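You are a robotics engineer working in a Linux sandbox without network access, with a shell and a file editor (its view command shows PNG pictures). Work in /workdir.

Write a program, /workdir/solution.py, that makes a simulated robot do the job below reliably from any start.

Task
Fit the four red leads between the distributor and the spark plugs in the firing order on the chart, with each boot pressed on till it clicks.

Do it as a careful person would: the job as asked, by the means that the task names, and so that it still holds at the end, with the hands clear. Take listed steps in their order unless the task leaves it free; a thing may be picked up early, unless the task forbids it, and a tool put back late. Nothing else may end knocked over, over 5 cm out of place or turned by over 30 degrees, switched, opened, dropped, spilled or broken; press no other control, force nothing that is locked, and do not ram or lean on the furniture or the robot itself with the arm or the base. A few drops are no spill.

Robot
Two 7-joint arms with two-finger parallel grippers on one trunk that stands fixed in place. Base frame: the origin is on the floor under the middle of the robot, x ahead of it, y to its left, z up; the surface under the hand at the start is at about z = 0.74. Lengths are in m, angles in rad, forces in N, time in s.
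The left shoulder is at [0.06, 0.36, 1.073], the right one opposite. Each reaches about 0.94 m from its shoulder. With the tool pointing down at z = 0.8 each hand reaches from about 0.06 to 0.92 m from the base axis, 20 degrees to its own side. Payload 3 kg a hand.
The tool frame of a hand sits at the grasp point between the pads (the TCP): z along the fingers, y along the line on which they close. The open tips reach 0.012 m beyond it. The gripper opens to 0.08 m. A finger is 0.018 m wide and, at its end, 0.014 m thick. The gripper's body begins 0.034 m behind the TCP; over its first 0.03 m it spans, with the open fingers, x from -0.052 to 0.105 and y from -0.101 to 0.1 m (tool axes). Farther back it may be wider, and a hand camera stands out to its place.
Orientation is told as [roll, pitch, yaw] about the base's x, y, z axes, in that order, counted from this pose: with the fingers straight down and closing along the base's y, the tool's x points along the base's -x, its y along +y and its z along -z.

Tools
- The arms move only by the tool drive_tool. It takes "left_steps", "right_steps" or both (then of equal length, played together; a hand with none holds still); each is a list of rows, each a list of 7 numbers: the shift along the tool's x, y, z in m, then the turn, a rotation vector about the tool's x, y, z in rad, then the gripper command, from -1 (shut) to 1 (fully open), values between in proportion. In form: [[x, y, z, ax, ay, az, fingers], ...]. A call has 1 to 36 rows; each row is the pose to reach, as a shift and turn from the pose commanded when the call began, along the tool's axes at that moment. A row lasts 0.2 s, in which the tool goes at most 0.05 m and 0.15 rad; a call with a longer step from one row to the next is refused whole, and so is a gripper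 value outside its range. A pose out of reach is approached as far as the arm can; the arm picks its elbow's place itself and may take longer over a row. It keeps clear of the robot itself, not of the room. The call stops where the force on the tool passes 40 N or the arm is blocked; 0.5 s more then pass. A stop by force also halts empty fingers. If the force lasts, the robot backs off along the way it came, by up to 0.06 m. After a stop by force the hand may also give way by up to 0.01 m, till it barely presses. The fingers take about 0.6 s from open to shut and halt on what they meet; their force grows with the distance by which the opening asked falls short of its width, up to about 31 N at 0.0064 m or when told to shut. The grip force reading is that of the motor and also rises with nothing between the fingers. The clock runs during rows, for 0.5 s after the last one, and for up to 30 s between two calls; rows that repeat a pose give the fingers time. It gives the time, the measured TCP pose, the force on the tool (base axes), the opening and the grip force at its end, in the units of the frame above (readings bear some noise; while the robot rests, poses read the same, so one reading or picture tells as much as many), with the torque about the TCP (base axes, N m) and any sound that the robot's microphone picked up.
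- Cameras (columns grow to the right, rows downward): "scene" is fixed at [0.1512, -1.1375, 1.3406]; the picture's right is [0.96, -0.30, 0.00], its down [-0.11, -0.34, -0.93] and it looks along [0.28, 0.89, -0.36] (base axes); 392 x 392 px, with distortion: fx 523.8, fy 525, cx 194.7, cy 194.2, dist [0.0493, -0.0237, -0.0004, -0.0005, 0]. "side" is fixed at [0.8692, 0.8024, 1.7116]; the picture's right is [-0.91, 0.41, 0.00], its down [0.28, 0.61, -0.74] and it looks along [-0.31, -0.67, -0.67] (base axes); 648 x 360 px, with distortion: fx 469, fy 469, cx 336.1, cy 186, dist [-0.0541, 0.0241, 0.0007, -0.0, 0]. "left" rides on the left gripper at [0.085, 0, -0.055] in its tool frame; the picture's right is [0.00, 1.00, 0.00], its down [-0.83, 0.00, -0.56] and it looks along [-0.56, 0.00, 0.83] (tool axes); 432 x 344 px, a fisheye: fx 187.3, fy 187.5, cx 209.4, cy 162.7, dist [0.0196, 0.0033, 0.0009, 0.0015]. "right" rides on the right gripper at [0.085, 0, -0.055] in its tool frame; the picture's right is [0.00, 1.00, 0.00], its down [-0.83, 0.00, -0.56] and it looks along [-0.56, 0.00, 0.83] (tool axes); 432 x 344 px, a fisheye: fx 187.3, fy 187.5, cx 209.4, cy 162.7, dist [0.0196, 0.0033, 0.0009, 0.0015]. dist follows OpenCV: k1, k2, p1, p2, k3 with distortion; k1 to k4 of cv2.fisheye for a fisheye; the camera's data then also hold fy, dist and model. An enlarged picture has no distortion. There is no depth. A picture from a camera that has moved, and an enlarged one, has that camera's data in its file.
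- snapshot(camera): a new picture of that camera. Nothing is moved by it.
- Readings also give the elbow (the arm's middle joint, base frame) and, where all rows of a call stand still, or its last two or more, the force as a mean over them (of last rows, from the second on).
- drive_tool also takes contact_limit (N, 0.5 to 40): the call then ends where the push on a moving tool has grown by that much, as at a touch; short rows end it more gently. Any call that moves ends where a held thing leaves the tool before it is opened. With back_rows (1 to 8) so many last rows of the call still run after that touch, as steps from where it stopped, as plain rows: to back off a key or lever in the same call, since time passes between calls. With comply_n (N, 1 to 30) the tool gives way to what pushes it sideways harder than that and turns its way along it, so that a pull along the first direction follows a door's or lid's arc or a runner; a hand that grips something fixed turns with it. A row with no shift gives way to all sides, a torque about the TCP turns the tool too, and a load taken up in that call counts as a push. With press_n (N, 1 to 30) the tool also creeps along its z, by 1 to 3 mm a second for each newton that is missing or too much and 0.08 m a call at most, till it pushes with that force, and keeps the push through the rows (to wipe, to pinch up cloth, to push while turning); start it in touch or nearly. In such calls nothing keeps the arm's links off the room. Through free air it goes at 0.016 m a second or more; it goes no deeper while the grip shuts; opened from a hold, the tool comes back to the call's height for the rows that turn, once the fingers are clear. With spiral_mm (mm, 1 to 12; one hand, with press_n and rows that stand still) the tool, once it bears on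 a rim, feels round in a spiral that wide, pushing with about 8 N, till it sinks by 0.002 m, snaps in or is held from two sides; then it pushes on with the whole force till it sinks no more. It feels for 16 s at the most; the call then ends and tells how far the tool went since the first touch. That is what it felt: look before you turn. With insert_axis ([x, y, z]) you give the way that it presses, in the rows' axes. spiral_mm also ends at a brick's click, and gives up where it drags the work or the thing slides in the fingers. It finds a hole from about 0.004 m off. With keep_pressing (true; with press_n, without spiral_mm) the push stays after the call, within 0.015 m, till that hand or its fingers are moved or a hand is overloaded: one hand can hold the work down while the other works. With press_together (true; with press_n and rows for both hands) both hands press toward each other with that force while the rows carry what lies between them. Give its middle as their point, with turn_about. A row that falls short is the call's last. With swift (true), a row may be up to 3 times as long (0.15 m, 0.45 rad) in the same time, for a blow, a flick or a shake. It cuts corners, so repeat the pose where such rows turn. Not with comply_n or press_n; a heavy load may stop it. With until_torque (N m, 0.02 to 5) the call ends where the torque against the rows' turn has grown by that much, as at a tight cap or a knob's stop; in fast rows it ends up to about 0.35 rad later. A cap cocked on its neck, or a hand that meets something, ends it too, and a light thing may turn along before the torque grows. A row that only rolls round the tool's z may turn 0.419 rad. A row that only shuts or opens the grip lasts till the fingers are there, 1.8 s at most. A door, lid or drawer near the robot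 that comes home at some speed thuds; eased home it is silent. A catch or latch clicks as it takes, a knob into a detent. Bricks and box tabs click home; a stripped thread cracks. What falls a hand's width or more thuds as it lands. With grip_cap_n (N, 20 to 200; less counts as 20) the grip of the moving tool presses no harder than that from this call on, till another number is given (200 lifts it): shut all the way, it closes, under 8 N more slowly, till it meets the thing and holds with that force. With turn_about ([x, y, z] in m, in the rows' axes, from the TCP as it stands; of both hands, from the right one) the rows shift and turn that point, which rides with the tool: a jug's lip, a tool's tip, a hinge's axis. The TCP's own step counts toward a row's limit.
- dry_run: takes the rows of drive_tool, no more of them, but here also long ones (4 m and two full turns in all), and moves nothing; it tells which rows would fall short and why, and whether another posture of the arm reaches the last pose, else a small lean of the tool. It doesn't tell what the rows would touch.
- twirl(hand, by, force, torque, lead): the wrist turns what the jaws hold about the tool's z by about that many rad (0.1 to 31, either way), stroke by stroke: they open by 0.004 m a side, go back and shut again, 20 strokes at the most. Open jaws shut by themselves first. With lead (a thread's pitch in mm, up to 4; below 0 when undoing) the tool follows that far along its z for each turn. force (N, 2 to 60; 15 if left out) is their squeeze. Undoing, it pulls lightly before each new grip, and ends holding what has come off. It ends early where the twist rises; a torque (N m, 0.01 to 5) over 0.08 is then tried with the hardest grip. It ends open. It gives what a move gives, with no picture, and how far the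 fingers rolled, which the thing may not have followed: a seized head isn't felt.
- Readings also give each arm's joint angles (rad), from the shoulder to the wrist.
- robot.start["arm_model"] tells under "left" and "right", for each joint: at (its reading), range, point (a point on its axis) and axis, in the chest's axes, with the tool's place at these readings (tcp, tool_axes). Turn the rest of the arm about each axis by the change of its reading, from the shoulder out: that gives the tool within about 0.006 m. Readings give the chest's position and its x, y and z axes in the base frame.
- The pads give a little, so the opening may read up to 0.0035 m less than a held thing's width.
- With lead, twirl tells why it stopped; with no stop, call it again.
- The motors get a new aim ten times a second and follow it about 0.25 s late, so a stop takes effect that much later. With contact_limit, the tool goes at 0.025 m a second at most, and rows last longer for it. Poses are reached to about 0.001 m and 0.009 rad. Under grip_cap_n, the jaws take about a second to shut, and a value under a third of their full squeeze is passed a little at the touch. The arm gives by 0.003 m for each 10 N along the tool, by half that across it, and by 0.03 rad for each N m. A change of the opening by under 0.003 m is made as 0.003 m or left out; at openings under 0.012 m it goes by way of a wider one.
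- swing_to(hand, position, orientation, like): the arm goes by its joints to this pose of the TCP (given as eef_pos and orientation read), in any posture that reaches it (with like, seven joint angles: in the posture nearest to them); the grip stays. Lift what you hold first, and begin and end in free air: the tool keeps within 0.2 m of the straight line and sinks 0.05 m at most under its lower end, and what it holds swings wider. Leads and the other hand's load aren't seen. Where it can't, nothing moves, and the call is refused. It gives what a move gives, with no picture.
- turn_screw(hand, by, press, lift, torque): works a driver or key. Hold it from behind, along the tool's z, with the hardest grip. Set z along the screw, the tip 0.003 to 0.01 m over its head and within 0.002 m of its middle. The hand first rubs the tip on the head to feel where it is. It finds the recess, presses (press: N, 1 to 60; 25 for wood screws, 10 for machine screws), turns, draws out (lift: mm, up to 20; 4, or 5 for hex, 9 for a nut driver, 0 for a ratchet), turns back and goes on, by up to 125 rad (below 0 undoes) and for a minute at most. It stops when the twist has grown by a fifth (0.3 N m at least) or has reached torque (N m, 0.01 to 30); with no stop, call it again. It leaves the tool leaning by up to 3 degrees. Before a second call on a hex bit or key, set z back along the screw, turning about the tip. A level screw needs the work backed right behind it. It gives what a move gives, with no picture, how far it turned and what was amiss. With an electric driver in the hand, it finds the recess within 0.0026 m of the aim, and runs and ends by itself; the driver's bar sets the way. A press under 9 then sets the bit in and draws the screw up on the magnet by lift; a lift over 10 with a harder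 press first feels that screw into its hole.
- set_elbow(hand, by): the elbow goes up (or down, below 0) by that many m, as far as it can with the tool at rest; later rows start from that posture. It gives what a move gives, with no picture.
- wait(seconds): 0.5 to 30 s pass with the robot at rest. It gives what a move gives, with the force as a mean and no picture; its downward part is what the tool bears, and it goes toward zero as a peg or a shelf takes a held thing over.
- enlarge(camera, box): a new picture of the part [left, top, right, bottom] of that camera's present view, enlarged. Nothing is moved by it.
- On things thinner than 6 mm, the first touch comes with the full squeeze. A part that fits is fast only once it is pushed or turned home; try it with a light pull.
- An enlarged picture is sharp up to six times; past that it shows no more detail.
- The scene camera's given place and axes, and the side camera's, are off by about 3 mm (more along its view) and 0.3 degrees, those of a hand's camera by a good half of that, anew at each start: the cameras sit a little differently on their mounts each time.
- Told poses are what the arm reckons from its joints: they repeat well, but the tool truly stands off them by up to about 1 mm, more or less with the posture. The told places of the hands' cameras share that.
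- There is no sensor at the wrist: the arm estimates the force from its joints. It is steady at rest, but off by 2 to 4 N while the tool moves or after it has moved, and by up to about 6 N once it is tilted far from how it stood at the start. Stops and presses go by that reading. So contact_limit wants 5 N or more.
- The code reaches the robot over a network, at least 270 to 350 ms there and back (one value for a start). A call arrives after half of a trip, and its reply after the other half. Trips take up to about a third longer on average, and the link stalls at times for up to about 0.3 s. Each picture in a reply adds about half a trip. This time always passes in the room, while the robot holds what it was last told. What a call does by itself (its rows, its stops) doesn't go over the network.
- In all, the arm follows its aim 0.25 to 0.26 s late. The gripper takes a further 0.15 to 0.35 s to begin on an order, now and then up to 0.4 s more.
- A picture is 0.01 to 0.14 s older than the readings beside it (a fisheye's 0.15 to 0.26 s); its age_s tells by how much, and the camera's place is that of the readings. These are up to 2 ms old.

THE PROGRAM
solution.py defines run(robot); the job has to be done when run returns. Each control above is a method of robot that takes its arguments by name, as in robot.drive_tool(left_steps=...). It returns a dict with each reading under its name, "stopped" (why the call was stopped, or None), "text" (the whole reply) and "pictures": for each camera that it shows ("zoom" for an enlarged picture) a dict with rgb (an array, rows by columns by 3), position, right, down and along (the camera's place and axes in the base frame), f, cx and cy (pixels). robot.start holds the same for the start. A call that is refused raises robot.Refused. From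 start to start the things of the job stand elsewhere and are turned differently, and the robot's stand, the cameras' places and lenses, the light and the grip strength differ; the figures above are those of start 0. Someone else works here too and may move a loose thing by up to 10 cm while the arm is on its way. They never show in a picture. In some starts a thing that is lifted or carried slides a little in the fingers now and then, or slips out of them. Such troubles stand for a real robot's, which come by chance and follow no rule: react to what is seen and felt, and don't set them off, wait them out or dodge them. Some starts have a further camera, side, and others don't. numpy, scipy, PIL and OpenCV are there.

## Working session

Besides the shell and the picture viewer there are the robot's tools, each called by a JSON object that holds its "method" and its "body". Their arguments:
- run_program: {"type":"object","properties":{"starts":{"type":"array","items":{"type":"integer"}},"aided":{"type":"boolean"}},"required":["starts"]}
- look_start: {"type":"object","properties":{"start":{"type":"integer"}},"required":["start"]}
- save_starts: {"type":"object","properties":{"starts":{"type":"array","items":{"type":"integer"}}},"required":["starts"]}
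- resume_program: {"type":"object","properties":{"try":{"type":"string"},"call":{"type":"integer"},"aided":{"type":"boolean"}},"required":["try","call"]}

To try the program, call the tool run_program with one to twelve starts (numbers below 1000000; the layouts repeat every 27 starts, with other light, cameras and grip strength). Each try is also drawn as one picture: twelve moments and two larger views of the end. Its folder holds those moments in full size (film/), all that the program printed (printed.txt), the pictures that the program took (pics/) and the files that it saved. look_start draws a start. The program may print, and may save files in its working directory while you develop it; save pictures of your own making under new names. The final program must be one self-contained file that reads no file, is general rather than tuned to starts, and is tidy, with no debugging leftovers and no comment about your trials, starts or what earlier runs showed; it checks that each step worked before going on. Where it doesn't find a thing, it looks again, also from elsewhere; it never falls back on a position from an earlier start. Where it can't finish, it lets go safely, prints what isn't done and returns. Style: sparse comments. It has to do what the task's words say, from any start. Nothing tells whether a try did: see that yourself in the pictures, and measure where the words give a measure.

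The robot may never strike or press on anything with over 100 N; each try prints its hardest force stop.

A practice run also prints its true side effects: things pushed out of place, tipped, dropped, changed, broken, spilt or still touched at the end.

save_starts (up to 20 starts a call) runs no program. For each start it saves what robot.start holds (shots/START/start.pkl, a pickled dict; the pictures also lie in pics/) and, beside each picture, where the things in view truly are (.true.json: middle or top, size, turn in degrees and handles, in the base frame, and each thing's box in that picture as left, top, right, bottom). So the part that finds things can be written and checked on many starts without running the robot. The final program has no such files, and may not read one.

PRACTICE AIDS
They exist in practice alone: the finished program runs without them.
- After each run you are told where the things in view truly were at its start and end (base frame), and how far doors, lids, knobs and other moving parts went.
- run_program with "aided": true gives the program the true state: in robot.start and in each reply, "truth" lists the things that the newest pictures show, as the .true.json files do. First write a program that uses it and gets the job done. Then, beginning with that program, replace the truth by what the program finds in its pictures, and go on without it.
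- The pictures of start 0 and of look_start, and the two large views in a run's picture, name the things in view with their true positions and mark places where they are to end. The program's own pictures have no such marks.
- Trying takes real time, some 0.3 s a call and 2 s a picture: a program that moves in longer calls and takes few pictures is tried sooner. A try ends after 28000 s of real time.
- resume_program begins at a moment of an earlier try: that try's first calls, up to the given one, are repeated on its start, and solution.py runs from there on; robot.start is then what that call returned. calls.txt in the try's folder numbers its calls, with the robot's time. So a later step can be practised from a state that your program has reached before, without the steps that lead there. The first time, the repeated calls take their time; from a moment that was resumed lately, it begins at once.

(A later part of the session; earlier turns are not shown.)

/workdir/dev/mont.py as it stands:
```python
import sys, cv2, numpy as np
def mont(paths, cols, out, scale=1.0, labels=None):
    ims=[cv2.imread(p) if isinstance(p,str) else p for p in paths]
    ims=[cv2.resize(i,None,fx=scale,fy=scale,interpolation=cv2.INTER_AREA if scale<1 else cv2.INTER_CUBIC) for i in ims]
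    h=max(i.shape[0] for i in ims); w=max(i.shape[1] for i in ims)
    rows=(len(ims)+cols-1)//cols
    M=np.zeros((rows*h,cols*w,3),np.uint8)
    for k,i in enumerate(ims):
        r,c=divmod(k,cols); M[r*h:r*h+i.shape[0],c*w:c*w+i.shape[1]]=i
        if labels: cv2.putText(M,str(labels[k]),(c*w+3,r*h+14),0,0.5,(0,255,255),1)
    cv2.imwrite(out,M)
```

View /workdir/dev/m1.png

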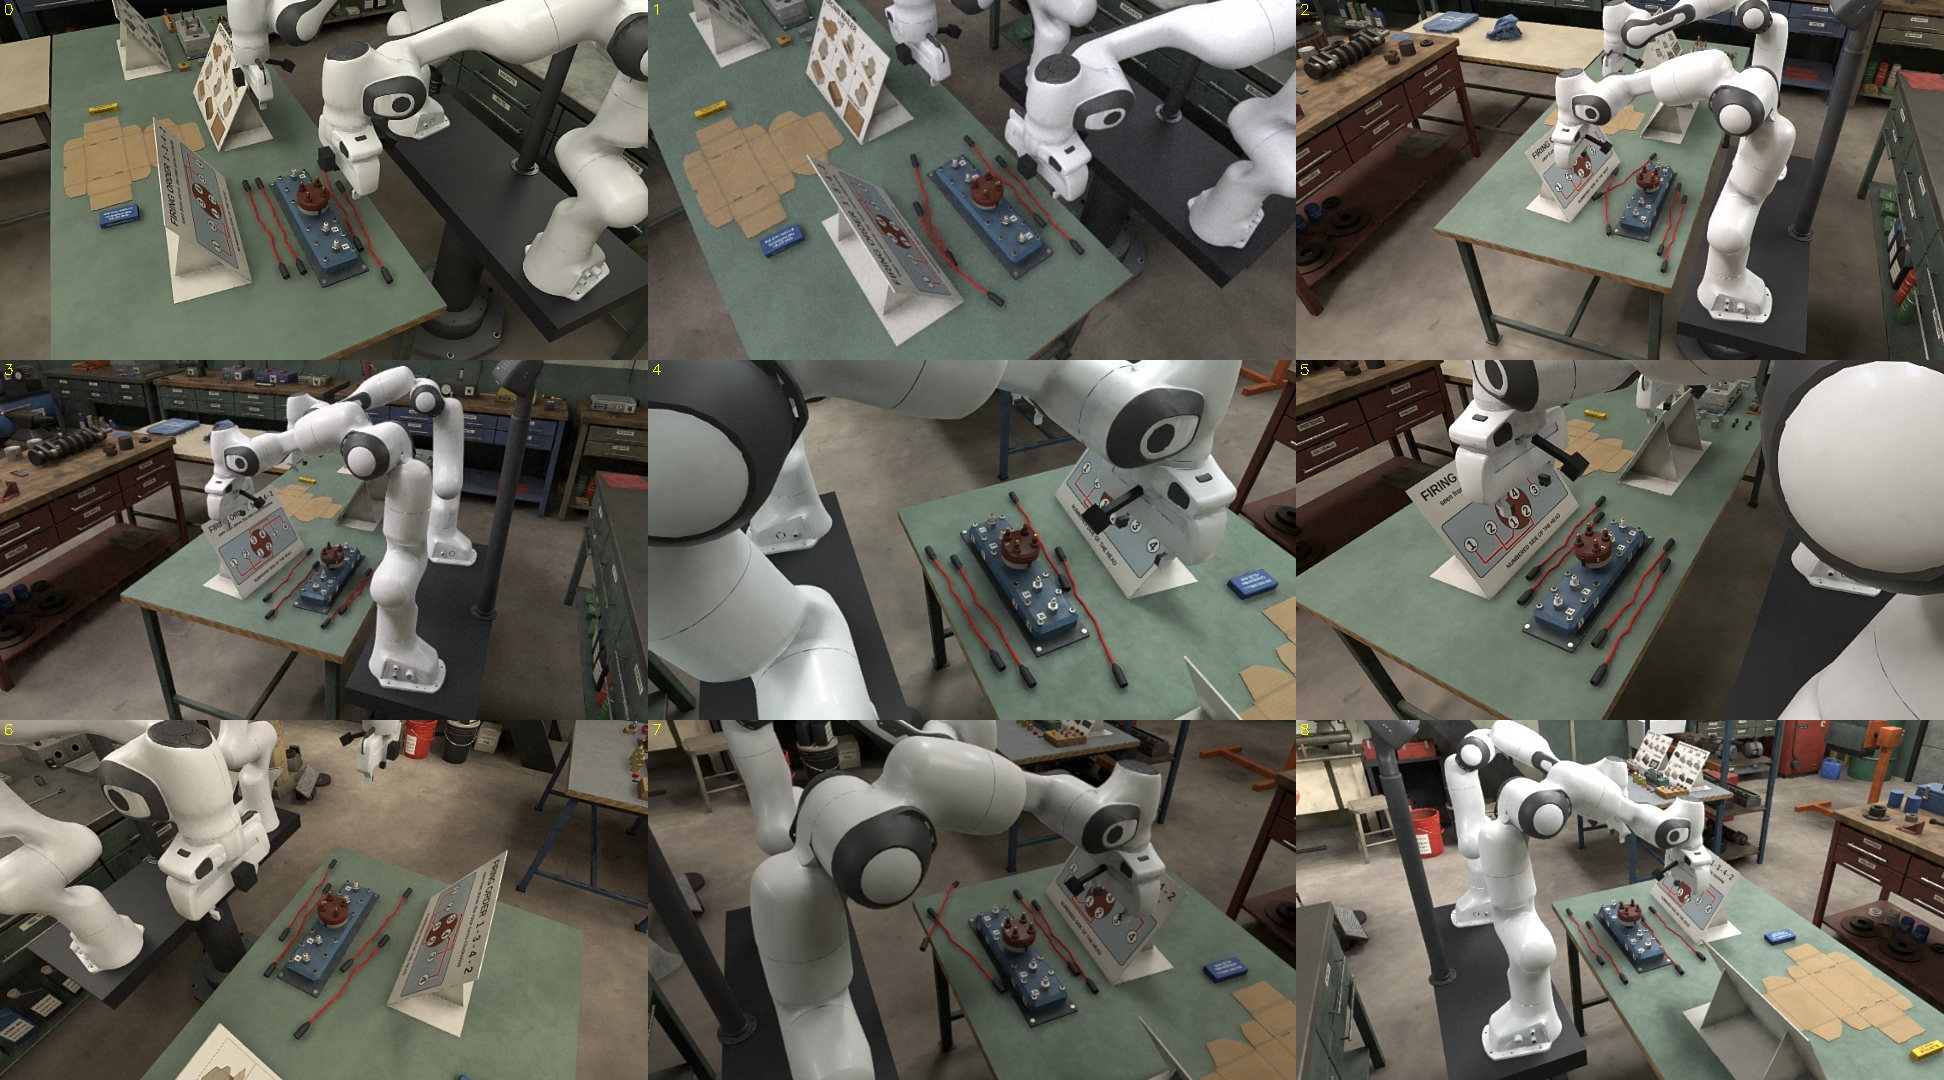

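View /workdir/dev/m4.png

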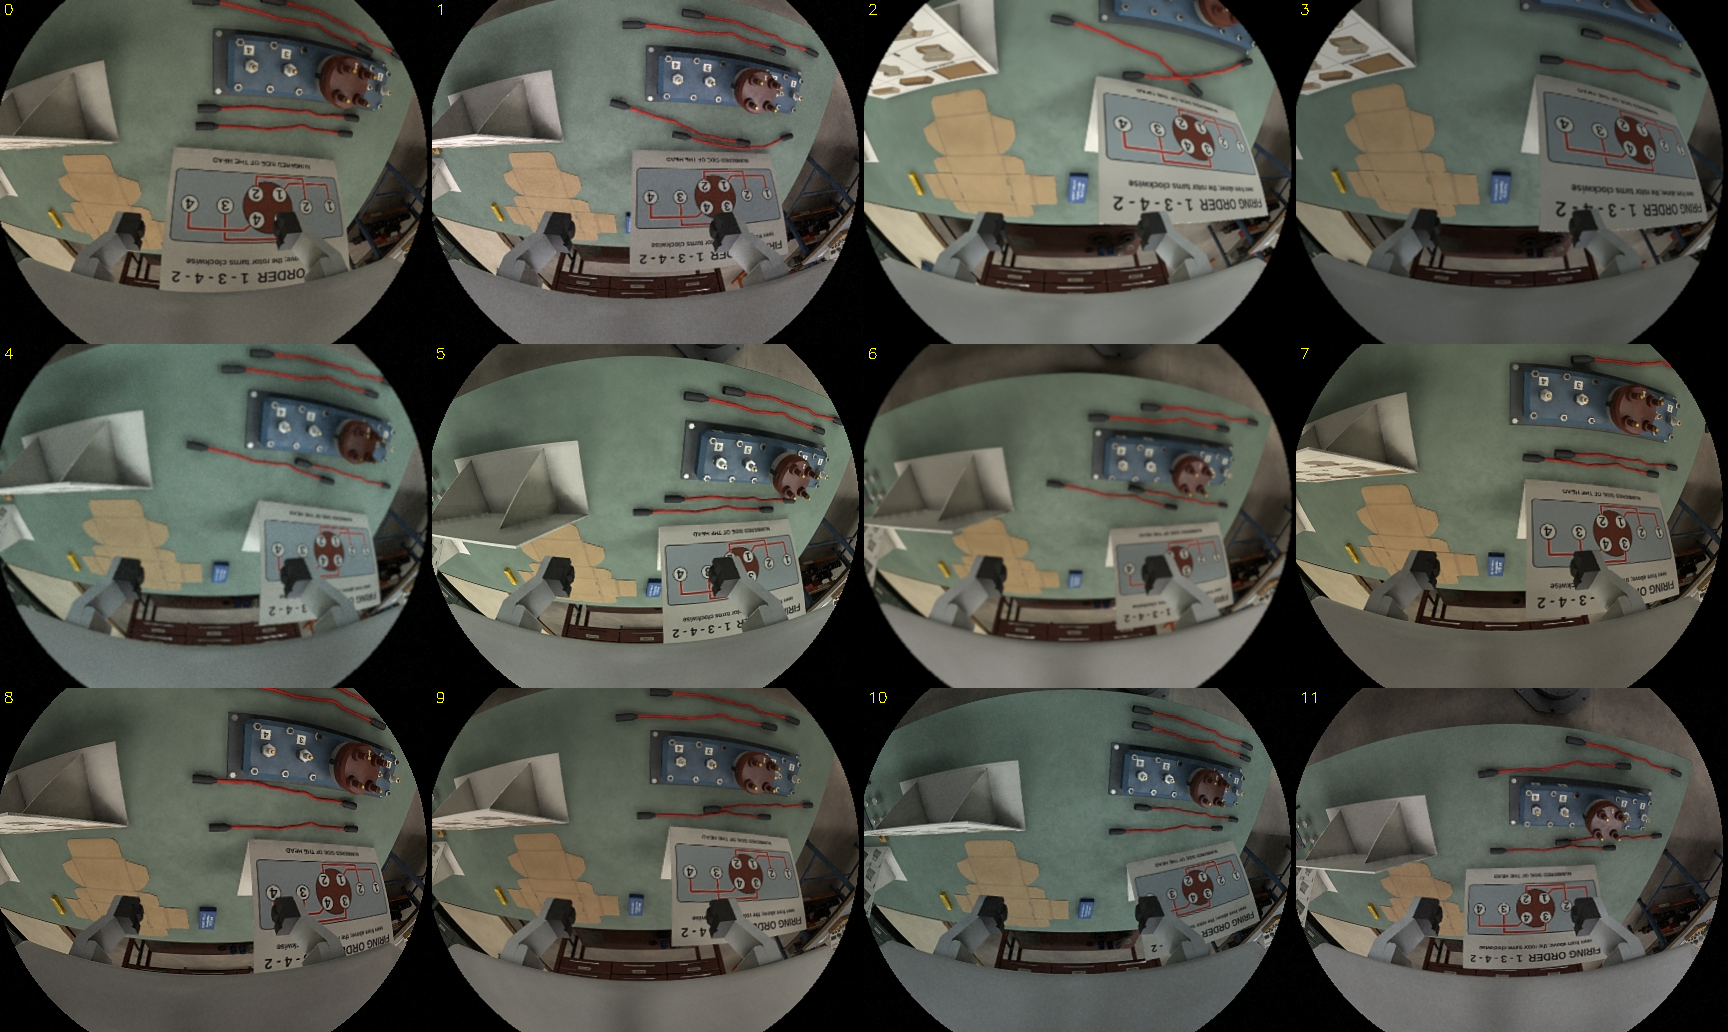

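```bash
cd /workdir; python3 -c "
import sys; sys.path.insert(0,'dev')
from mont import *
mont([f'shots/{i}/pics/000_right.png' for i in range(12,27)],4,'dev/m4.png',1,list(range(12,27)))
mont([f'shots/{i}/pics/000_left.png' for i in range(0,16)],4,'dev/m5.png',1,list(range(0,16)))
"
python3 - <<'E'
import json,pickle,numpy as np
for i in range(27):
    s=pickle.load(open(f'/workdir/shots/{i}/start.pkl','rb'))
    th={}
    for c in s['pictures']:
        for t in json.load(open(f'/workdir/shots/{i}/pics/000_{c}.true.json'))['things']:
            th[(t['name'],tuple(t['centre']))]=t
    print(i,list(s['pictures']),s['left_eef_pos'],s['right_eef_pos'],s['chest position'], s['pictures']['left']['f'],s['pictures']['left']['rgb'].shape)
    print('   ',[ (k[1],t['yaw']) for k,t in th.items() if 'chart' in k[0]], set(k[0] for k in th))
    print('   ',[k[1] for k,t in th.items() if 'boot' in k[0]])
E
```

```text
0 ['scene', 'right', 'left', 'side'] [0.553, 0.1515, 1.0763] [0.6143, -0.2674, 1.0548] [-0.0001, 0.0001, 1.073] 187.3 (344, 432, 3)
    [((0.846, -0.145, 0.873), -95.0)] {'lead boot', 'red plug lead', 'firing order chart'}
    [(0.454, 0.192, 0.749), (0.421, -0.15, 0.749), (0.473, 0.071, 0.749), (0.432, -0.271, 0.749), (0.641, 0.078, 0.749), (0.641, -0.266, 0.749), (0.685, 0.073, 0.749), (0.68, -0.271, 0.749)]
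1 ['scene', 'right', 'left', 'side'] [0.5454, 0.1227, 1.0887] [0.5782, -0.2682, 1.1188] [0.0, -0.0001, 1.073] 187.3 (344, 432, 3)
    [((0.845, -0.083, 0.873), -91.0)] {'lead boot', 'red plug lead', 'firing order chart'}
    [(0.426, 0.183, 0.749), (0.41, -0.161, 0.749), (0.452, 0.06, 0.749), (0.44, -0.284, 0.749), (0.688, 0.169, 0.751), (0.701, -0.166, 0.749), (0.714, 0.012, 0.749), (0.62, -0.318, 0.75)]
2 ['scene', 'right', 'left', 'side'] [0.5384, 0.2864, 1.089] [0.6125, -0.2629, 1.1062] [0.0, 0.0001, 1.073] 187.3 (344, 432, 3)
    [((0.703, -0.014, 0.873), -96.0)] {'lead boot', 'brown mailer right lid wing', 'red plug lead', 'firing order chart'}
    [(0.253, 0.304, 0.749), (0.268, -0.04, 0.749), (0.284, 0.236, 0.749), (0.306, -0.107, 0.749), (0.485, 0.199, 0.749), (0.576, -0.129, 0.75), (0.589, 0.037, 0.749), (0.463, -0.282, 0.749)]
3 ['scene', 'right', 'left', 'side'] [0.6031, 0.2949, 1.1007] [0.6339, -0.2359, 1.0849] [0.0001, 0.0001, 1.0733] 187.3 (344, 432, 3)
    [((0.716, 0.023, 0.873), -97.0)] {'red plug lead', 'lead boot', 'bearing shell carton', 'brown mailer right back ear', 'brown mailer right lid wing', 'firing order chart'}
    [(0.316, 0.259, 0.749), (0.284, -0.083, 0.749), (0.289, 0.17, 0.749), (0.254, -0.172, 0.749), (0.512, 0.285, 0.749), (0.497, -0.059, 0.749), (0.567, 0.201, 0.749), (0.563, -0.143, 0.749)]
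4 ['scene', 'right', 'left', 'side'] [0.6094, 0.1533, 1.063] [0.5318, -0.3353, 1.096] [0.0, 0.0001, 1.073] 187.3 (344, 432, 3)
    [((0.823, -0.014, 0.873), -97.0)] {'lead boot', 'red plug lead', 'firing order chart'}
    [(0.337, 0.109, 0.749), (0.357, -0.234, 0.749), (0.385, 0.054, 0.749), (0.396, -0.29, 0.749), (0.634, 0.233, 0.749), (0.591, -0.109, 0.749), (0.633, -0.027, 0.749), (0.561, -0.364, 0.749)]
5 ['scene', 'right', 'left', 'side'] [0.5256, 0.1582, 1.1224] [0.5206, -0.3467, 1.0665] [-0.0001, 0.0001, 1.0732] 187.3 (344, 432, 3)
    [] {'lead boot', 'red plug lead', 'leaflet'}
    [(0.408, 0.18, 0.749), (0.415, -0.164, 0.749), (0.45, 0.102, 0.749), (0.437, -0.242, 0.749), (0.664, 0.076, 0.749), (0.667, -0.268, 0.749), (0.697, 0.002, 0.749), (0.704, -0.342, 0.749)]
6 ['scene', 'right', 'left', 'side'] [0.5823, 0.2829, 1.1308] [0.5388, -0.2552, 1.1227] [-0.0002, -0.0002, 1.0731] 187.3 (344, 432, 3)
    [] {'lead boot', 'red plug lead'}
    [(0.451, 0.265, 0.749), (0.475, -0.079, 0.749), (0.494, 0.145, 0.749), (0.509, -0.198, 0.749), (0.743, 0.256, 0.749), (0.692, -0.084, 0.749), (0.749, 0.037, 0.749), (0.678, -0.3, 0.749)]
7 ['scene', 'right', 'left', 'side'] [0.5226, 0.1583, 1.0745] [0.6339, -0.2698, 1.0835] [-0.0001, 0.0, 1.073] 187.3 (344, 432, 3)
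    [((0.851, -0.019, 0.873), -94.0)] {'lead boot', 'red plug lead', 'firing order chart'}
    [(0.53, 0.395, 0.708), (0.339, 0.118, 0.74), (0.397, 0.223, 0.752), (0.465, -0.115, 0.749), (0.679, 0.209, 0.749), (0.674, -0.135, 0.749), (0.708, 0.138, 0.749), (0.687, -0.206, 0.749)]
8 ['scene', 'right', 'left', 'side'] [0.5414, 0.1556, 1.0687] [0.5713, -0.2953, 1.0529] [0.0, 0.0002, 1.0728] 187.3 (344, 432, 3)
    [((0.807, 0.003, 0.873), -93.0)] {'lead boot', 'brown mailer right lid wing', 'red plug lead', 'firing order chart'}
    [(0.349, 0.203, 0.749), (0.344, -0.141, 0.749), (0.388, 0.078, 0.749), (0.376, -0.266, 0.749), (0.596, 0.041, 0.749), (0.566, -0.302, 0.749), (0.662, 0.074, 0.749), (0.671, -0.27, 0.749)]
9 ['scene', 'right', 'left', 'side'] [0.5516, 0.1819, 1.1298] [0.5895, -0.2794, 1.1372] [0.0001, -0.0001, 1.073] 187.3 (344, 432, 3)
    [] {'lead boot', 'red plug lead'}
    [(0.398, 0.107, 0.749), (0.397, -0.237, 0.749), (0.435, 0.032, 0.749), (0.455, -0.311, 0.749), (0.63, 0.248, 0.749), (0.674, -0.093, 0.749), (0.686, 0.077, 0.749), (0.697, -0.267, 0.749)]
10 ['scene', 'right', 'left', 'side'] [0.5698, 0.1521, 1.0665] [0.5143, -0.3498, 1.1395] [-0.0001, 0.0, 1.073] 187.3 (344, 432, 3)
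    [((0.83, 0.047, 0.873), -77.0)] {'lead boot', 'red plug lead', 'firing order chart'}
    [(0.365, 0.154, 0.749), (0.35, -0.19, 0.749), (0.402, 0.155, 0.749), (0.389, -0.188, 0.749), (0.607, 0.182, 0.749), (0.595, -0.162, 0.749), (0.645, 0.119, 0.749), (0.669, -0.224, 0.749)]
11 ['scene', 'right', 'left', 'side'] [0.6032, 0.2168, 1.1097] [0.4808, -0.2685, 1.1376] [-0.0, 0.0001, 1.0729] 187.3 (344, 432, 3)
    [] {'lead boot', 'red plug lead'}
    [(0.414, 0.238, 0.749), (0.391, -0.105, 0.749), (0.434, 0.032, 0.749), (0.477, -0.309, 0.749), (0.636, 0.241, 0.749), (0.666, -0.102, 0.749), (0.686, 0.054, 0.749), (0.697, -0.289, 0.749)]
12 ['scene', 'right', 'left', 'side'] [0.5111, 0.17, 1.0611] [0.4943, -0.2635, 1.0446] [0.0001, -0.0002, 1.0728] 187.3 (344, 432, 3)
    [] {'lead boot', 'red plug lead'}
    [(0.408, 0.094, 0.749), (0.397, -0.25, 0.749), (0.454, 0.023, 0.749), (0.47, -0.321, 0.749), (0.655, 0.05, 0.749), (0.804, -0.259, 0.75), (0.709, -0.034, 0.75), (0.731, -0.372, 0.749)]
13 ['scene', 'right', 'left', 'side'] [0.6619, 0.1932, 1.0731] [0.5356, -0.2912, 1.0484] [0.0002, -0.0001, 1.073] 187.3 (344, 432, 3)
    [((0.866, 0.042, 0.873), -91.0)] {'lead boot', 'red plug lead', 'firing order chart'}
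    [(0.43, 0.208, 0.749), (0.408, -0.136, 0.749), (0.446, 0.087, 0.749), (0.414, -0.256, 0.749), (0.663, 0.138, 0.749), (0.665, -0.207, 0.749), (0.688, -0.009, 0.749), (0.723, -0.352, 0.749)]
14 ['scene', 'right', 'left', 'side'] [0.5029, 0.1846, 1.0756] [0.4738, -0.2861, 1.0755] [-0.0001, -0.0001, 1.0731] 187.3 (344, 432, 3)
    [] {'lead boot', 'red plug lead'}
    [(0.402, 0.172, 0.749), (0.409, -0.172, 0.749), (0.447, 0.005, 0.749), (0.406, -0.336, 0.749), (0.68, 0.215, 0.749), (0.623, -0.122, 0.755), (0.717, 0.038, 0.749), (0.667, -0.302, 0.749)]
15 ['scene', 'right', 'left', 'side'] [0.5666, 0.1376, 1.0879] [0.6309, -0.2718, 1.0516] [0.0, -0.0001, 1.0729] 187.3 (344, 432, 3)
    [((0.844, -0.082, 0.873), -90.0)] {'lead boot', 'red plug lead', 'firing order chart'}
    [(0.393, 0.229, 0.749), (0.398, -0.115, 0.749), (0.435, 0.101, 0.749), (0.442, -0.243, 0.749), (0.651, 0.157, 0.749), (0.647, -0.187, 0.749), (0.71, -0.053, 0.749), (0.601, -0.379, 0.749)]
16 ['scene', 'right', 'left', 'side'] [0.6741, 0.1482, 1.0973] [0.6298, -0.2811, 1.1106] [-0.0, 0.0, 1.0731] 187.3 (344, 432, 3)
    [((0.856, -0.019, 0.873), -95.0)] {'lead boot', 'red plug lead', 'firing order chart'}
    [(0.447, 0.228, 0.749), (0.402, -0.112, 0.749), (0.472, 0.155, 0.749), (0.431, -0.187, 0.749), (0.688, 0.204, 0.749), (0.726, -0.137, 0.749), (0.683, -0.072, 0.749), (0.658, -0.416, 0.749)]
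17 ['scene', 'right', 'left', 'side'] [0.4982, 0.1755, 1.1255] [0.5692, -0.2399, 1.0919] [-0.0001, -0.0001, 1.073] 187.3 (344, 432, 3)
    [((0.731, 0.019, 0.873), -88.0)] {'lead boot', 'brown mailer right lid wing', 'red plug lead', 'firing order chart'}
    [(0.24, 0.248, 0.749), (0.246, -0.096, 0.749), (0.28, 0.185, 0.749), (0.283, -0.159, 0.749), (0.484, 0.257, 0.749), (0.502, -0.087, 0.749), (0.564, 0.055, 0.749), (0.556, -0.289, 0.749)]
18 ['scene', 'right', 'left', 'side'] [0.4843, 0.1898, 1.0812] [0.6013, -0.2681, 1.1317] [0.0, -0.0001, 1.073] 187.3 (344, 432, 3)
    [] {'lead boot', 'red plug lead'}
    [(0.46, 0.192, 0.749), (0.424, -0.15, 0.749), (0.46, 0.003, 0.749), (0.468, -0.341, 0.749), (0.66, 0.157, 0.749), (0.659, -0.187, 0.749), (0.68, 0.007, 0.749), (0.67, -0.337, 0.749)]
19 ['scene', 'right', 'left', 'side'] [0.6125, 0.1468, 1.0781] [0.4735, -0.2703, 1.0535] [0.0001, 0.0001, 1.073] 187.3 (344, 432, 3)
    [((0.867, -0.09, 0.873), -94.0)] {'lead boot', 'red plug lead', 'firing order chart'}
    [(0.415, 0.084, 0.749), (0.395, -0.259, 0.749), (0.454, 0.091, 0.749), (0.454, -0.253, 0.749), (0.687, 0.046, 0.754), (0.478, -0.214, 0.79), (0.728, -0.005, 0.749), (0.646, -0.339, 0.749)]
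20 ['scene', 'right', 'left', 'side'] [0.6227, 0.2194, 1.0881] [0.4743, -0.2183, 1.0702] [-0.0001, -0.0002, 1.073] 187.3 (344, 432, 3)
    [((0.882, 0.011, 0.873), -105.0)] {'lead boot', 'red plug lead', 'firing order chart'}
    [(0.452, 0.252, 0.749), (0.403, -0.088, 0.749), (0.445, 0.092, 0.749), (0.415, -0.251, 0.749), (0.654, 0.098, 0.749), (0.655, -0.246, 0.749), (0.697, 0.081, 0.749), (0.694, -0.263, 0.749)]
21 ['scene', 'right', 'left', 'side'] [0.5233, 0.1529, 1.0844] [0.5543, -0.3438, 1.1001] [-0.0002, 0.0, 1.0729] 187.3 (344, 432, 3)
    [] {'lead boot', 'red plug lead'}
    [(0.42, 0.189, 0.749), (0.469, -0.151, 0.749), (0.461, 0.082, 0.75), (0.39, -0.255, 0.75), (0.653, 0.08, 0.749), (0.654, -0.264, 0.749), (0.722, 0.157, 0.749), (0.716, -0.187, 0.749)]
22 ['scene', 'right', 'left', 'side'] [0.6222, 0.1556, 1.1281] [0.5944, -0.2477, 1.1472] [-0.0, -0.0, 1.0731] 187.3 (344, 432, 3)
    [((0.897, -0.019, 0.873), -101.0)] {'lead boot', 'red plug lead', 'firing order chart'}
    [(0.39, 0.184, 0.749), (0.396, -0.16, 0.749), (0.455, 0.02, 0.749), (0.442, -0.323, 0.749), (0.706, 0.164, 0.749), (0.663, -0.178, 0.749), (0.714, 0.079, 0.749), (0.681, -0.263, 0.749)]
23 ['scene', 'right', 'left', 'side'] [0.6368, 0.2478, 1.0761] [0.5892, -0.3572, 1.0699] [-0.0001, -0.0, 1.0732] 187.3 (344, 432, 3)
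    [((0.883, -0.022, 0.873), -85.0)] {'lead boot', 'red plug lead', 'leaflet', 'firing order chart'}
    [(0.393, 0.227, 0.75), (0.427, -0.115, 0.75), (0.44, 0.112, 0.749), (0.405, -0.229, 0.749), (0.648, 0.129, 0.749), (0.652, -0.215, 0.749), (0.717, -0.023, 0.749), (0.663, -0.363, 0.749)]
24 ['scene', 'right', 'left', 'side'] [0.5603, 0.3002, 1.0844] [0.5285, -0.1661, 1.1466] [0.0001, -0.0, 1.0729] 187.3 (344, 432, 3)
    [] {'lead boot', 'red plug lead'}
    [(0.435, 0.224, 0.749), (0.44, -0.12, 0.749), (0.495, 0.188, 0.749), (0.48, -0.155, 0.749), (0.665, 0.288, 0.749), (0.704, -0.054, 0.749), (0.721, 0.227, 0.749), (0.76, -0.115, 0.749)]
25 ['scene', 'right', 'left', 'side'] [0.589, 0.2198, 1.1269] [0.5377, -0.2639, 1.0433] [0.0001, 0.0001, 1.0729] 187.3 (344, 432, 3)
    [((0.855, -0.13, 0.873), -98.0)] {'lead boot', 'red plug lead', 'firing order chart'}
    [(0.405, 0.148, 0.749), (0.404, -0.196, 0.749), (0.457, 0.076, 0.749), (0.445, -0.268, 0.749), (0.692, 0.228, 0.749), (0.648, -0.113, 0.749), (0.693, 0.066, 0.749), (0.666, -0.277, 0.749)]
26 ['scene', 'right', 'left', 'side'] [0.635, 0.1359, 1.1097] [0.4833, -0.2702, 1.1202] [0.0001, 0.0, 1.0732] 187.3 (344, 432, 3)
    [((0.859, 0.08, 0.873), -83.0)] {'lead boot', 'red plug lead', 'firing order chart'}
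    [(0.42, 0.253, 0.749), (0.396, -0.09, 0.749), (0.445, 0.063, 0.749), (0.425, -0.281, 0.749), (0.68, 0.18, 0.749), (0.647, -0.162, 0.749), (0.703, 0.102, 0.749), (0.768, -0.236, 0.749)]
```

View /workdir/dev/m4.png

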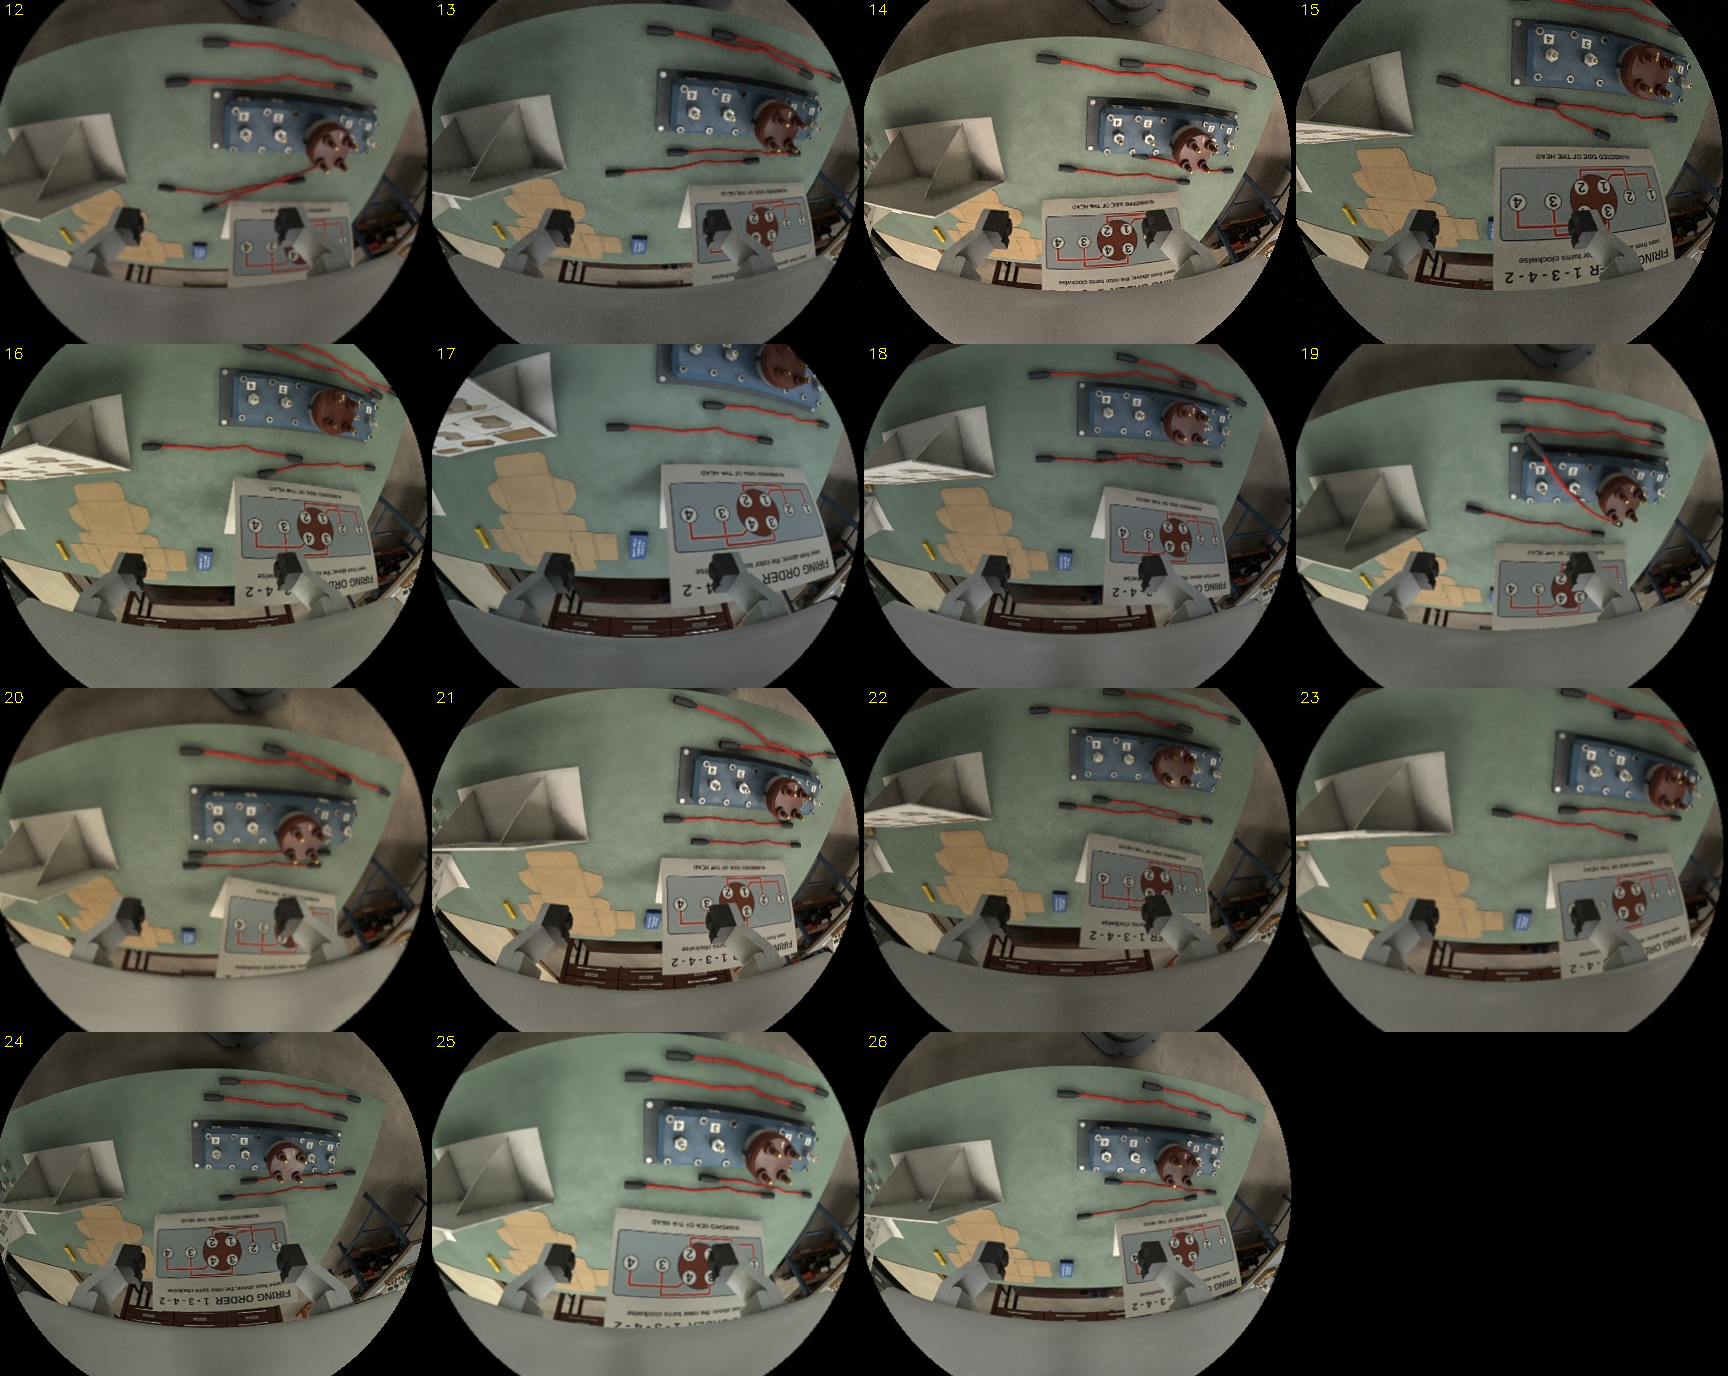

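```bash
cd /workdir; cat > solution.py <<'E'
import numpy as np, cv2, pickle
from scipy.spatial.transform import Rotation as Rot
R0=np.diag([-1.,1.,-1.])
def Rm(rpy): return Rot.from_euler('xyz',rpy).as_matrix()@R0
class Arm:
    def __init__(s,robot,side):
        s.robot=robot; s.side=side; s.p=np.array(robot.start[side+'_eef_pos']); s.R=Rm(robot.start[side+'_orientation']); s.g=1.
    def go(s,p,R=None,g=None,**kw):
        p=np.array(p,float); R=s.R if R is None else R; g=s.g if g is None else g
        d=s.R.T@(p-s.p); w=Rot.from_matrix(s.R.T@R).as_rotvec()
        n=max(1,int(np.ceil(max(np.linalg.norm(d)/0.04,np.linalg.norm(w)/0.12))))
        rows=[[*(d*k/n),*(w*k/n),g] for k in range(1,n+1)]; rows+= [rows[-1]]
        r=s.robot.drive_tool(**{s.side+'_steps':rows},**kw)
        s.p,s.R,s.g=p,R,g
        print(r['text']); print(list(r['pictures']))
        return r
def run(robot):
    L=Arm(robot,'left'); R=Arm(robot,'right')
    out=[]
    def keep(r):
        out.append(r['pictures']); print(r['text'],{k:v['rgb'].shape for k,v in r['pictures'].items()})
    L.go([0.45,0.35,1.08])
    R.go([0.50,-0.08,1.0],Rm([0,0.55,0]))
    keep(robot.snapshot(camera='right'))
    keep(robot.enlarge(camera='right',box=[110,80,310,250]))
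    keep(robot.enlarge(camera='right',box=[170,120,250,200]))
    R.go([0.40,-0.08,0.85],Rm([0,-0.3,0]))
    keep(robot.snapshot(camera='right'))
    keep(robot.enlarge(camera='right',box=[110,60,310,230]))
    keep(robot.enlarge(camera='right',box=[170,110,250,190]))
    R.go([0.60,-0.14,0.98],Rm([0,-0.3,0]))
    keep(robot.snapshot(camera='right'))
    keep(robot.enlarge(camera='right',box=[80,30,340,230]))
    R.go([0.43,-0.33,0.95],Rm([0,0,1.3]))
    R.go([0.43,-0.30,0.80],Rm([0,0,1.3]))
    keep(robot.snapshot(camera='right'))
    keep(robot.enlarge(camera='right',box=[150,120,270,240]))
    keep(robot.enlarge(camera='side',box=[240,150,400,300]))
    keep(robot.enlarge(camera='scene',box=[150,150,300,300]))
    pickle.dump(out,open('pics.pkl','wb'))
E
```

```text
(no output)
```

{"method": "run_program", "body": {"starts": [0], "aided": true}}

```text
start 0: the program ran to its end; ended at 23 s after 18 calls; force stops 0; side effects: none; picture: runs/003_start0/film.png
truly, at the start (base frame, m): red plug lead middle [0.435, 0.021, 0.744]; lead boot middle [0.454, 0.192, 0.749], turned -8.0 degrees; lead boot middle [0.421, -0.15, 0.749], turned -105.0 degrees; red plug lead middle [0.454, -0.1, 0.744]; lead boot middle [0.473, 0.071, 0.749], turned 24.0 degrees; lead boot middle [0.432, -0.271, 0.749], turned 149.0 degrees; red plug lead middle [0.641, -0.094, 0.744]; lead boot middle [0.641, 0.078, 0.749], turned -5.0 degrees; lead boot middle [0.641, -0.266, 0.749], turned -8.0 degrees; red plug lead middle [0.683, -0.099, 0.744]; lead boot middle [0.685, 0.073, 0.749], turned -6.0 degrees; lead boot middle [0.68, -0.271, 0.749], turned -176.0 degrees; firing order chart middle [0.846, -0.145, 0.873], turned -95.0 degrees
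truly, at the end (base frame, m): red plug lead middle [0.435, 0.021, 0.744]; lead boot middle [0.454, 0.192, 0.749], turned -8.0 degrees; lead boot middle [0.421, -0.15, 0.749], turned -105.0 degrees; red plug lead middle [0.454, -0.1, 0.744]; lead boot middle [0.473, 0.071, 0.749], turned 24.0 degrees; lead boot middle [0.432, -0.271, 0.749], turned 149.0 degrees; red plug lead middle [0.641, -0.094, 0.744]; lead boot middle [0.641, 0.078, 0.749], turned -5.0 degrees; lead boot middle [0.641, -0.266, 0.749], turned -8.0 degrees; red plug lead middle [0.683, -0.099, 0.744]; lead boot middle [0.685, 0.073, 0.749], turned -6.0 degrees; lead boot middle [0.68, -0.271, 0.749], turned -176.0 degrees; firing order chart middle [0.846, -0.145, 0.873], turned -95.0 degrees; leaflet middle [0.621, -0.69, 0.873], turned 90.0 degrees
int angles: [0.138, -0.496, -0.103, 2.543, -0.056, 1.093, 0.073]
left_elbow: [-0.0159, 0.3792, 1.3899]
right_eef_pos: [0.5998, -0.1405, 0.9799]
right_orientation: [0.003, -0.297, 0.0]
right_force: [0.6, -1.7, 0.5]
right_ft_torque: [0.19, -0.02, -0.04]
right_finger_gap: 0.0802
right_gripper_force: 0.0
right_joint angles: [0.255, 0.117, 0.14, 2.262, -0.262, 0.501, 0.604]
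right_elbow: [0.1719, -0.3191, 1.3769]
right joints allow a turn about the tool's z of: [1.396, -4.363]
chest position: [-0.0001, 0.0001, 1.073]
chest axes: [[1.0, 0.0, 0.0], [0.0, 1.0, 0.0], [0.0, 0.0, 1.0]]
[]
taken {'right': (344, 432, 3)}
1.13 times; it has an f, cx and cy of its own {'zoom': (432, 432, 3)}
t: 17.9
left_eef_pos: [0.4498, 0.3495, 1.0797]
left_orientation: [0.0, 0.0, 0.0]
left_force: [-2.6, -1.0, -0.8]
left_ft_torque: [0.22, -0.22, -0.14]
left_finger_gap: 0.0802
left_gripper_force: 0.0
left_joint angles: [0.138, -0.496, -0.103, 2.543, -0.056, 1.093, 0.073]
left_elbow: [-0.0159, 0.3792, 1.3899]
right_eef_pos: [0.4296, -0.3303, 0.9499]
right_orientation: [0.002, 0.002, 1.299]
right_force: [1.4, -0.4, 0.0]
right_ft_torque: [0.06, 0.12, 0.08]
right_finger_gap: 0.0802
right_gripper_force: 0.0
right_joint angles: [0.234, -0.34, -0.166, 2.78, -0.089, 0.702, -1.152]
right_elbow: [0.035, -0.3799, 1.398]
right joints allow a turn about the tool's z of: [4.014, -3.142]
chest position: [-0.0001, 0.0001, 1.073]
chest axes: [[1.0, 0.0, 0.0], [0.0, 1.0, 0.0], [0.0, 0.0, 1.0]]
[]
t: 20.4
left_eef_pos: [0.4498, 0.3494, 1.0797]
left_orientation: [0.0, 0.0, 0.0]
left_force: [-0.9, -0.8, 1.4]
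left_ft_torque: [0.16, -0.11, -0.1]
left_finger_gap: 0.0802
left_gripper_force: 0.1
left_joint angles: [0.138, -0.496, -0.103, 2.543, -0.054, 1.093, 0.073]
left_elbow: [-0.0159, 0.3792, 1.3899]
right_eef_pos: [0.4299, -0.3002, 0.8007]
right_orientation: [0.002, 0.003, 1.299]
right_force: [0.6, -0.7, 0.2]
right_ft_torque: [0.13, -0.1, -0.04]
right_finger_gap: 0.0802
right_gripper_force: 0.1
right_joint angles: [0.288, 0.175, -0.105, 2.784, 0.087, 0.187, -1.199]
right_elbow: [0.192, -0.3301, 1.3701]
right joints allow a turn about the tool's z of: [4.014, -3.316]
chest position: [-0.0001, 0.0001, 1.073]
chest axes: [[1.0, 0.0, 0.0], [0.0, 1.0, 0.0], [0.0, 0.0, 1.0]]
[]
taken {'right': (344, 432, 3)}
3.29 times; it has an f, cx and cy of its own {'zoom': (432, 432, 3)}
2.39 times; it has an f, cx and cy of its own {'zoom': (359, 648, 3)}
2.62 times; it has an f, cx and cy of its own {'zoom': (392, 392, 3)}
```

```bash
cd /workdir; ls -R runs/003_start0; cat runs/003_start0/calls.txt; cat runs/003_start0/pics/*zoom*.json; python3 -c "
import sys,glob; sys.path.insert(0,'dev')
from mont import *
f=sorted(glob.glob('runs/003_start0/pics/*.png')); f=[x for x in f if '000_' not in x]
mont(f,4,'dev/m1.png',1,[x.split('/')[-1] for x in f])
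"
```

```text
runs/003_start0:
calls.txt
film
film.png
pics
pics.pkl
printed.txt
solution.py

runs/003_start0/film:
00_0s.png
01_0s.png
02_5s.png
03_5s.png
04_5s.png
05_13s.png
06_13s.png
07_18s.png
08_18s.png
09_18s.png
10_23s.png
11_23s.png

runs/003_start0/pics:
000_left.json
000_left.png
000_right.json
000_right.png
000_scene.json
000_scene.png
000_side.json
000_side.png
003_right.json
003_right.png
004_zoom.json
004_zoom.png
006_zoom.json
006_zoom.png
008_right.json
008_right.png
009_zoom.json
009_zoom.png
010_zoom.json
010_zoom.png
013_right.json
013_right.png
014_zoom.json
014_zoom.png
018_right.json
018_right.png
019_zoom.json
019_zoom.png
020_zoom.json
020_zoom.png
021_zoom.json
021_zoom.png
1 2.1 s drive_tool
2 4.3 s drive_tool
3 4.7 s snapshot
4 5.2 s enlarge
5 5.7 s enlarge
6 8.6 s drive_tool
7 8.9 s snapshot
8 9.5 s enlarge
9 10.0 s enlarge
10 12.6 s drive_tool
11 13.0 s snapshot
12 13.5 s enlarge
13 17.9 s drive_tool
14 20.4 s drive_tool
15 20.8 s snapshot
16 21.3 s enlarge
17 21.8 s enlarge
18 22.4 s enlarge
{"position": [0.4565, -0.0804, 1.0917], "right": [0.0024, 1.0, 0.0028], "down": [0.9989, -0.0025, 0.0466], "along": [0.0466, 0.0028, -0.9989], "f": 339.7, "cx": 214.2, "cy": 210.0, "age_s": 0.198}{"position": [0.4565, -0.0804, 1.0917], "right": [0.0024, 1.0, 0.0028], "down": [0.9989, -0.0025, 0.0467], "along": [0.0467, 0.0027, -0.9989], "f": 979.7, "cx": 212.5, "cy": 231.0, "age_s": 0.184}{"position": [0.303, -0.0803, 0.8778], "right": [0.0001, 1.0, 0.0031], "down": [0.6258, -0.0025, 0.78], "along": [0.78, 0.0018, -0.6258], "f": 328.5, "cx": 214.3, "cy": 258.8, "age_s": 0.186}{"position": [0.303, -0.0803, 0.8778], "right": [0.0, 1.0, 0.003], "down": [0.6258, -0.0024, 0.78], "along": [0.78, 0.0018, -0.6258], "f": 970.9, "cx": 212.6, "cy": 285.8, "age_s":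 0.182}{"position": [0.5028, -0.1406, 1.0077], "right": [0.0002, 1.0, 0.0027], "down": [0.6255, -0.0022, 0.7802], "along": [0.7802, 0.0015, -0.6255], "f": 212.0, "cx": 214.4, "cy": 278.8, "age_s": 0.203}{"position": [0.4074, -0.382, 0.856], "right": [-0.9625, 0.2714, 0.0004], "down": [0.2252, 0.7975, 0.5598], "along": [0.1516, 0.5388, -0.8287], "f": 615.7, "cx": 213.5, "cy": 150.4, "age_s": 0.199}{"position": [0.8692, 0.8024, 1.7116], "right": [-0.9102, 0.4142, 0.0], "down": [0.2785, 0.6121, -0.7401], "along": [-0.3065, -0.6736, -0.6725], "f": 1118.8, "cx": 362.6, "cy": 86.0, "age_s": 0.026}{"position": [0.1512, -1.1375, 1.3406], "right": [0.9553, -0.2955, 0.0], "down": [-0.1059, -0.3423, -0.9336], "along": [0.2759, 0.8919, -0.3583], "f": 1370.3, "cx": 116.9, "cy": 115.7, "age_s": 0.022}
```

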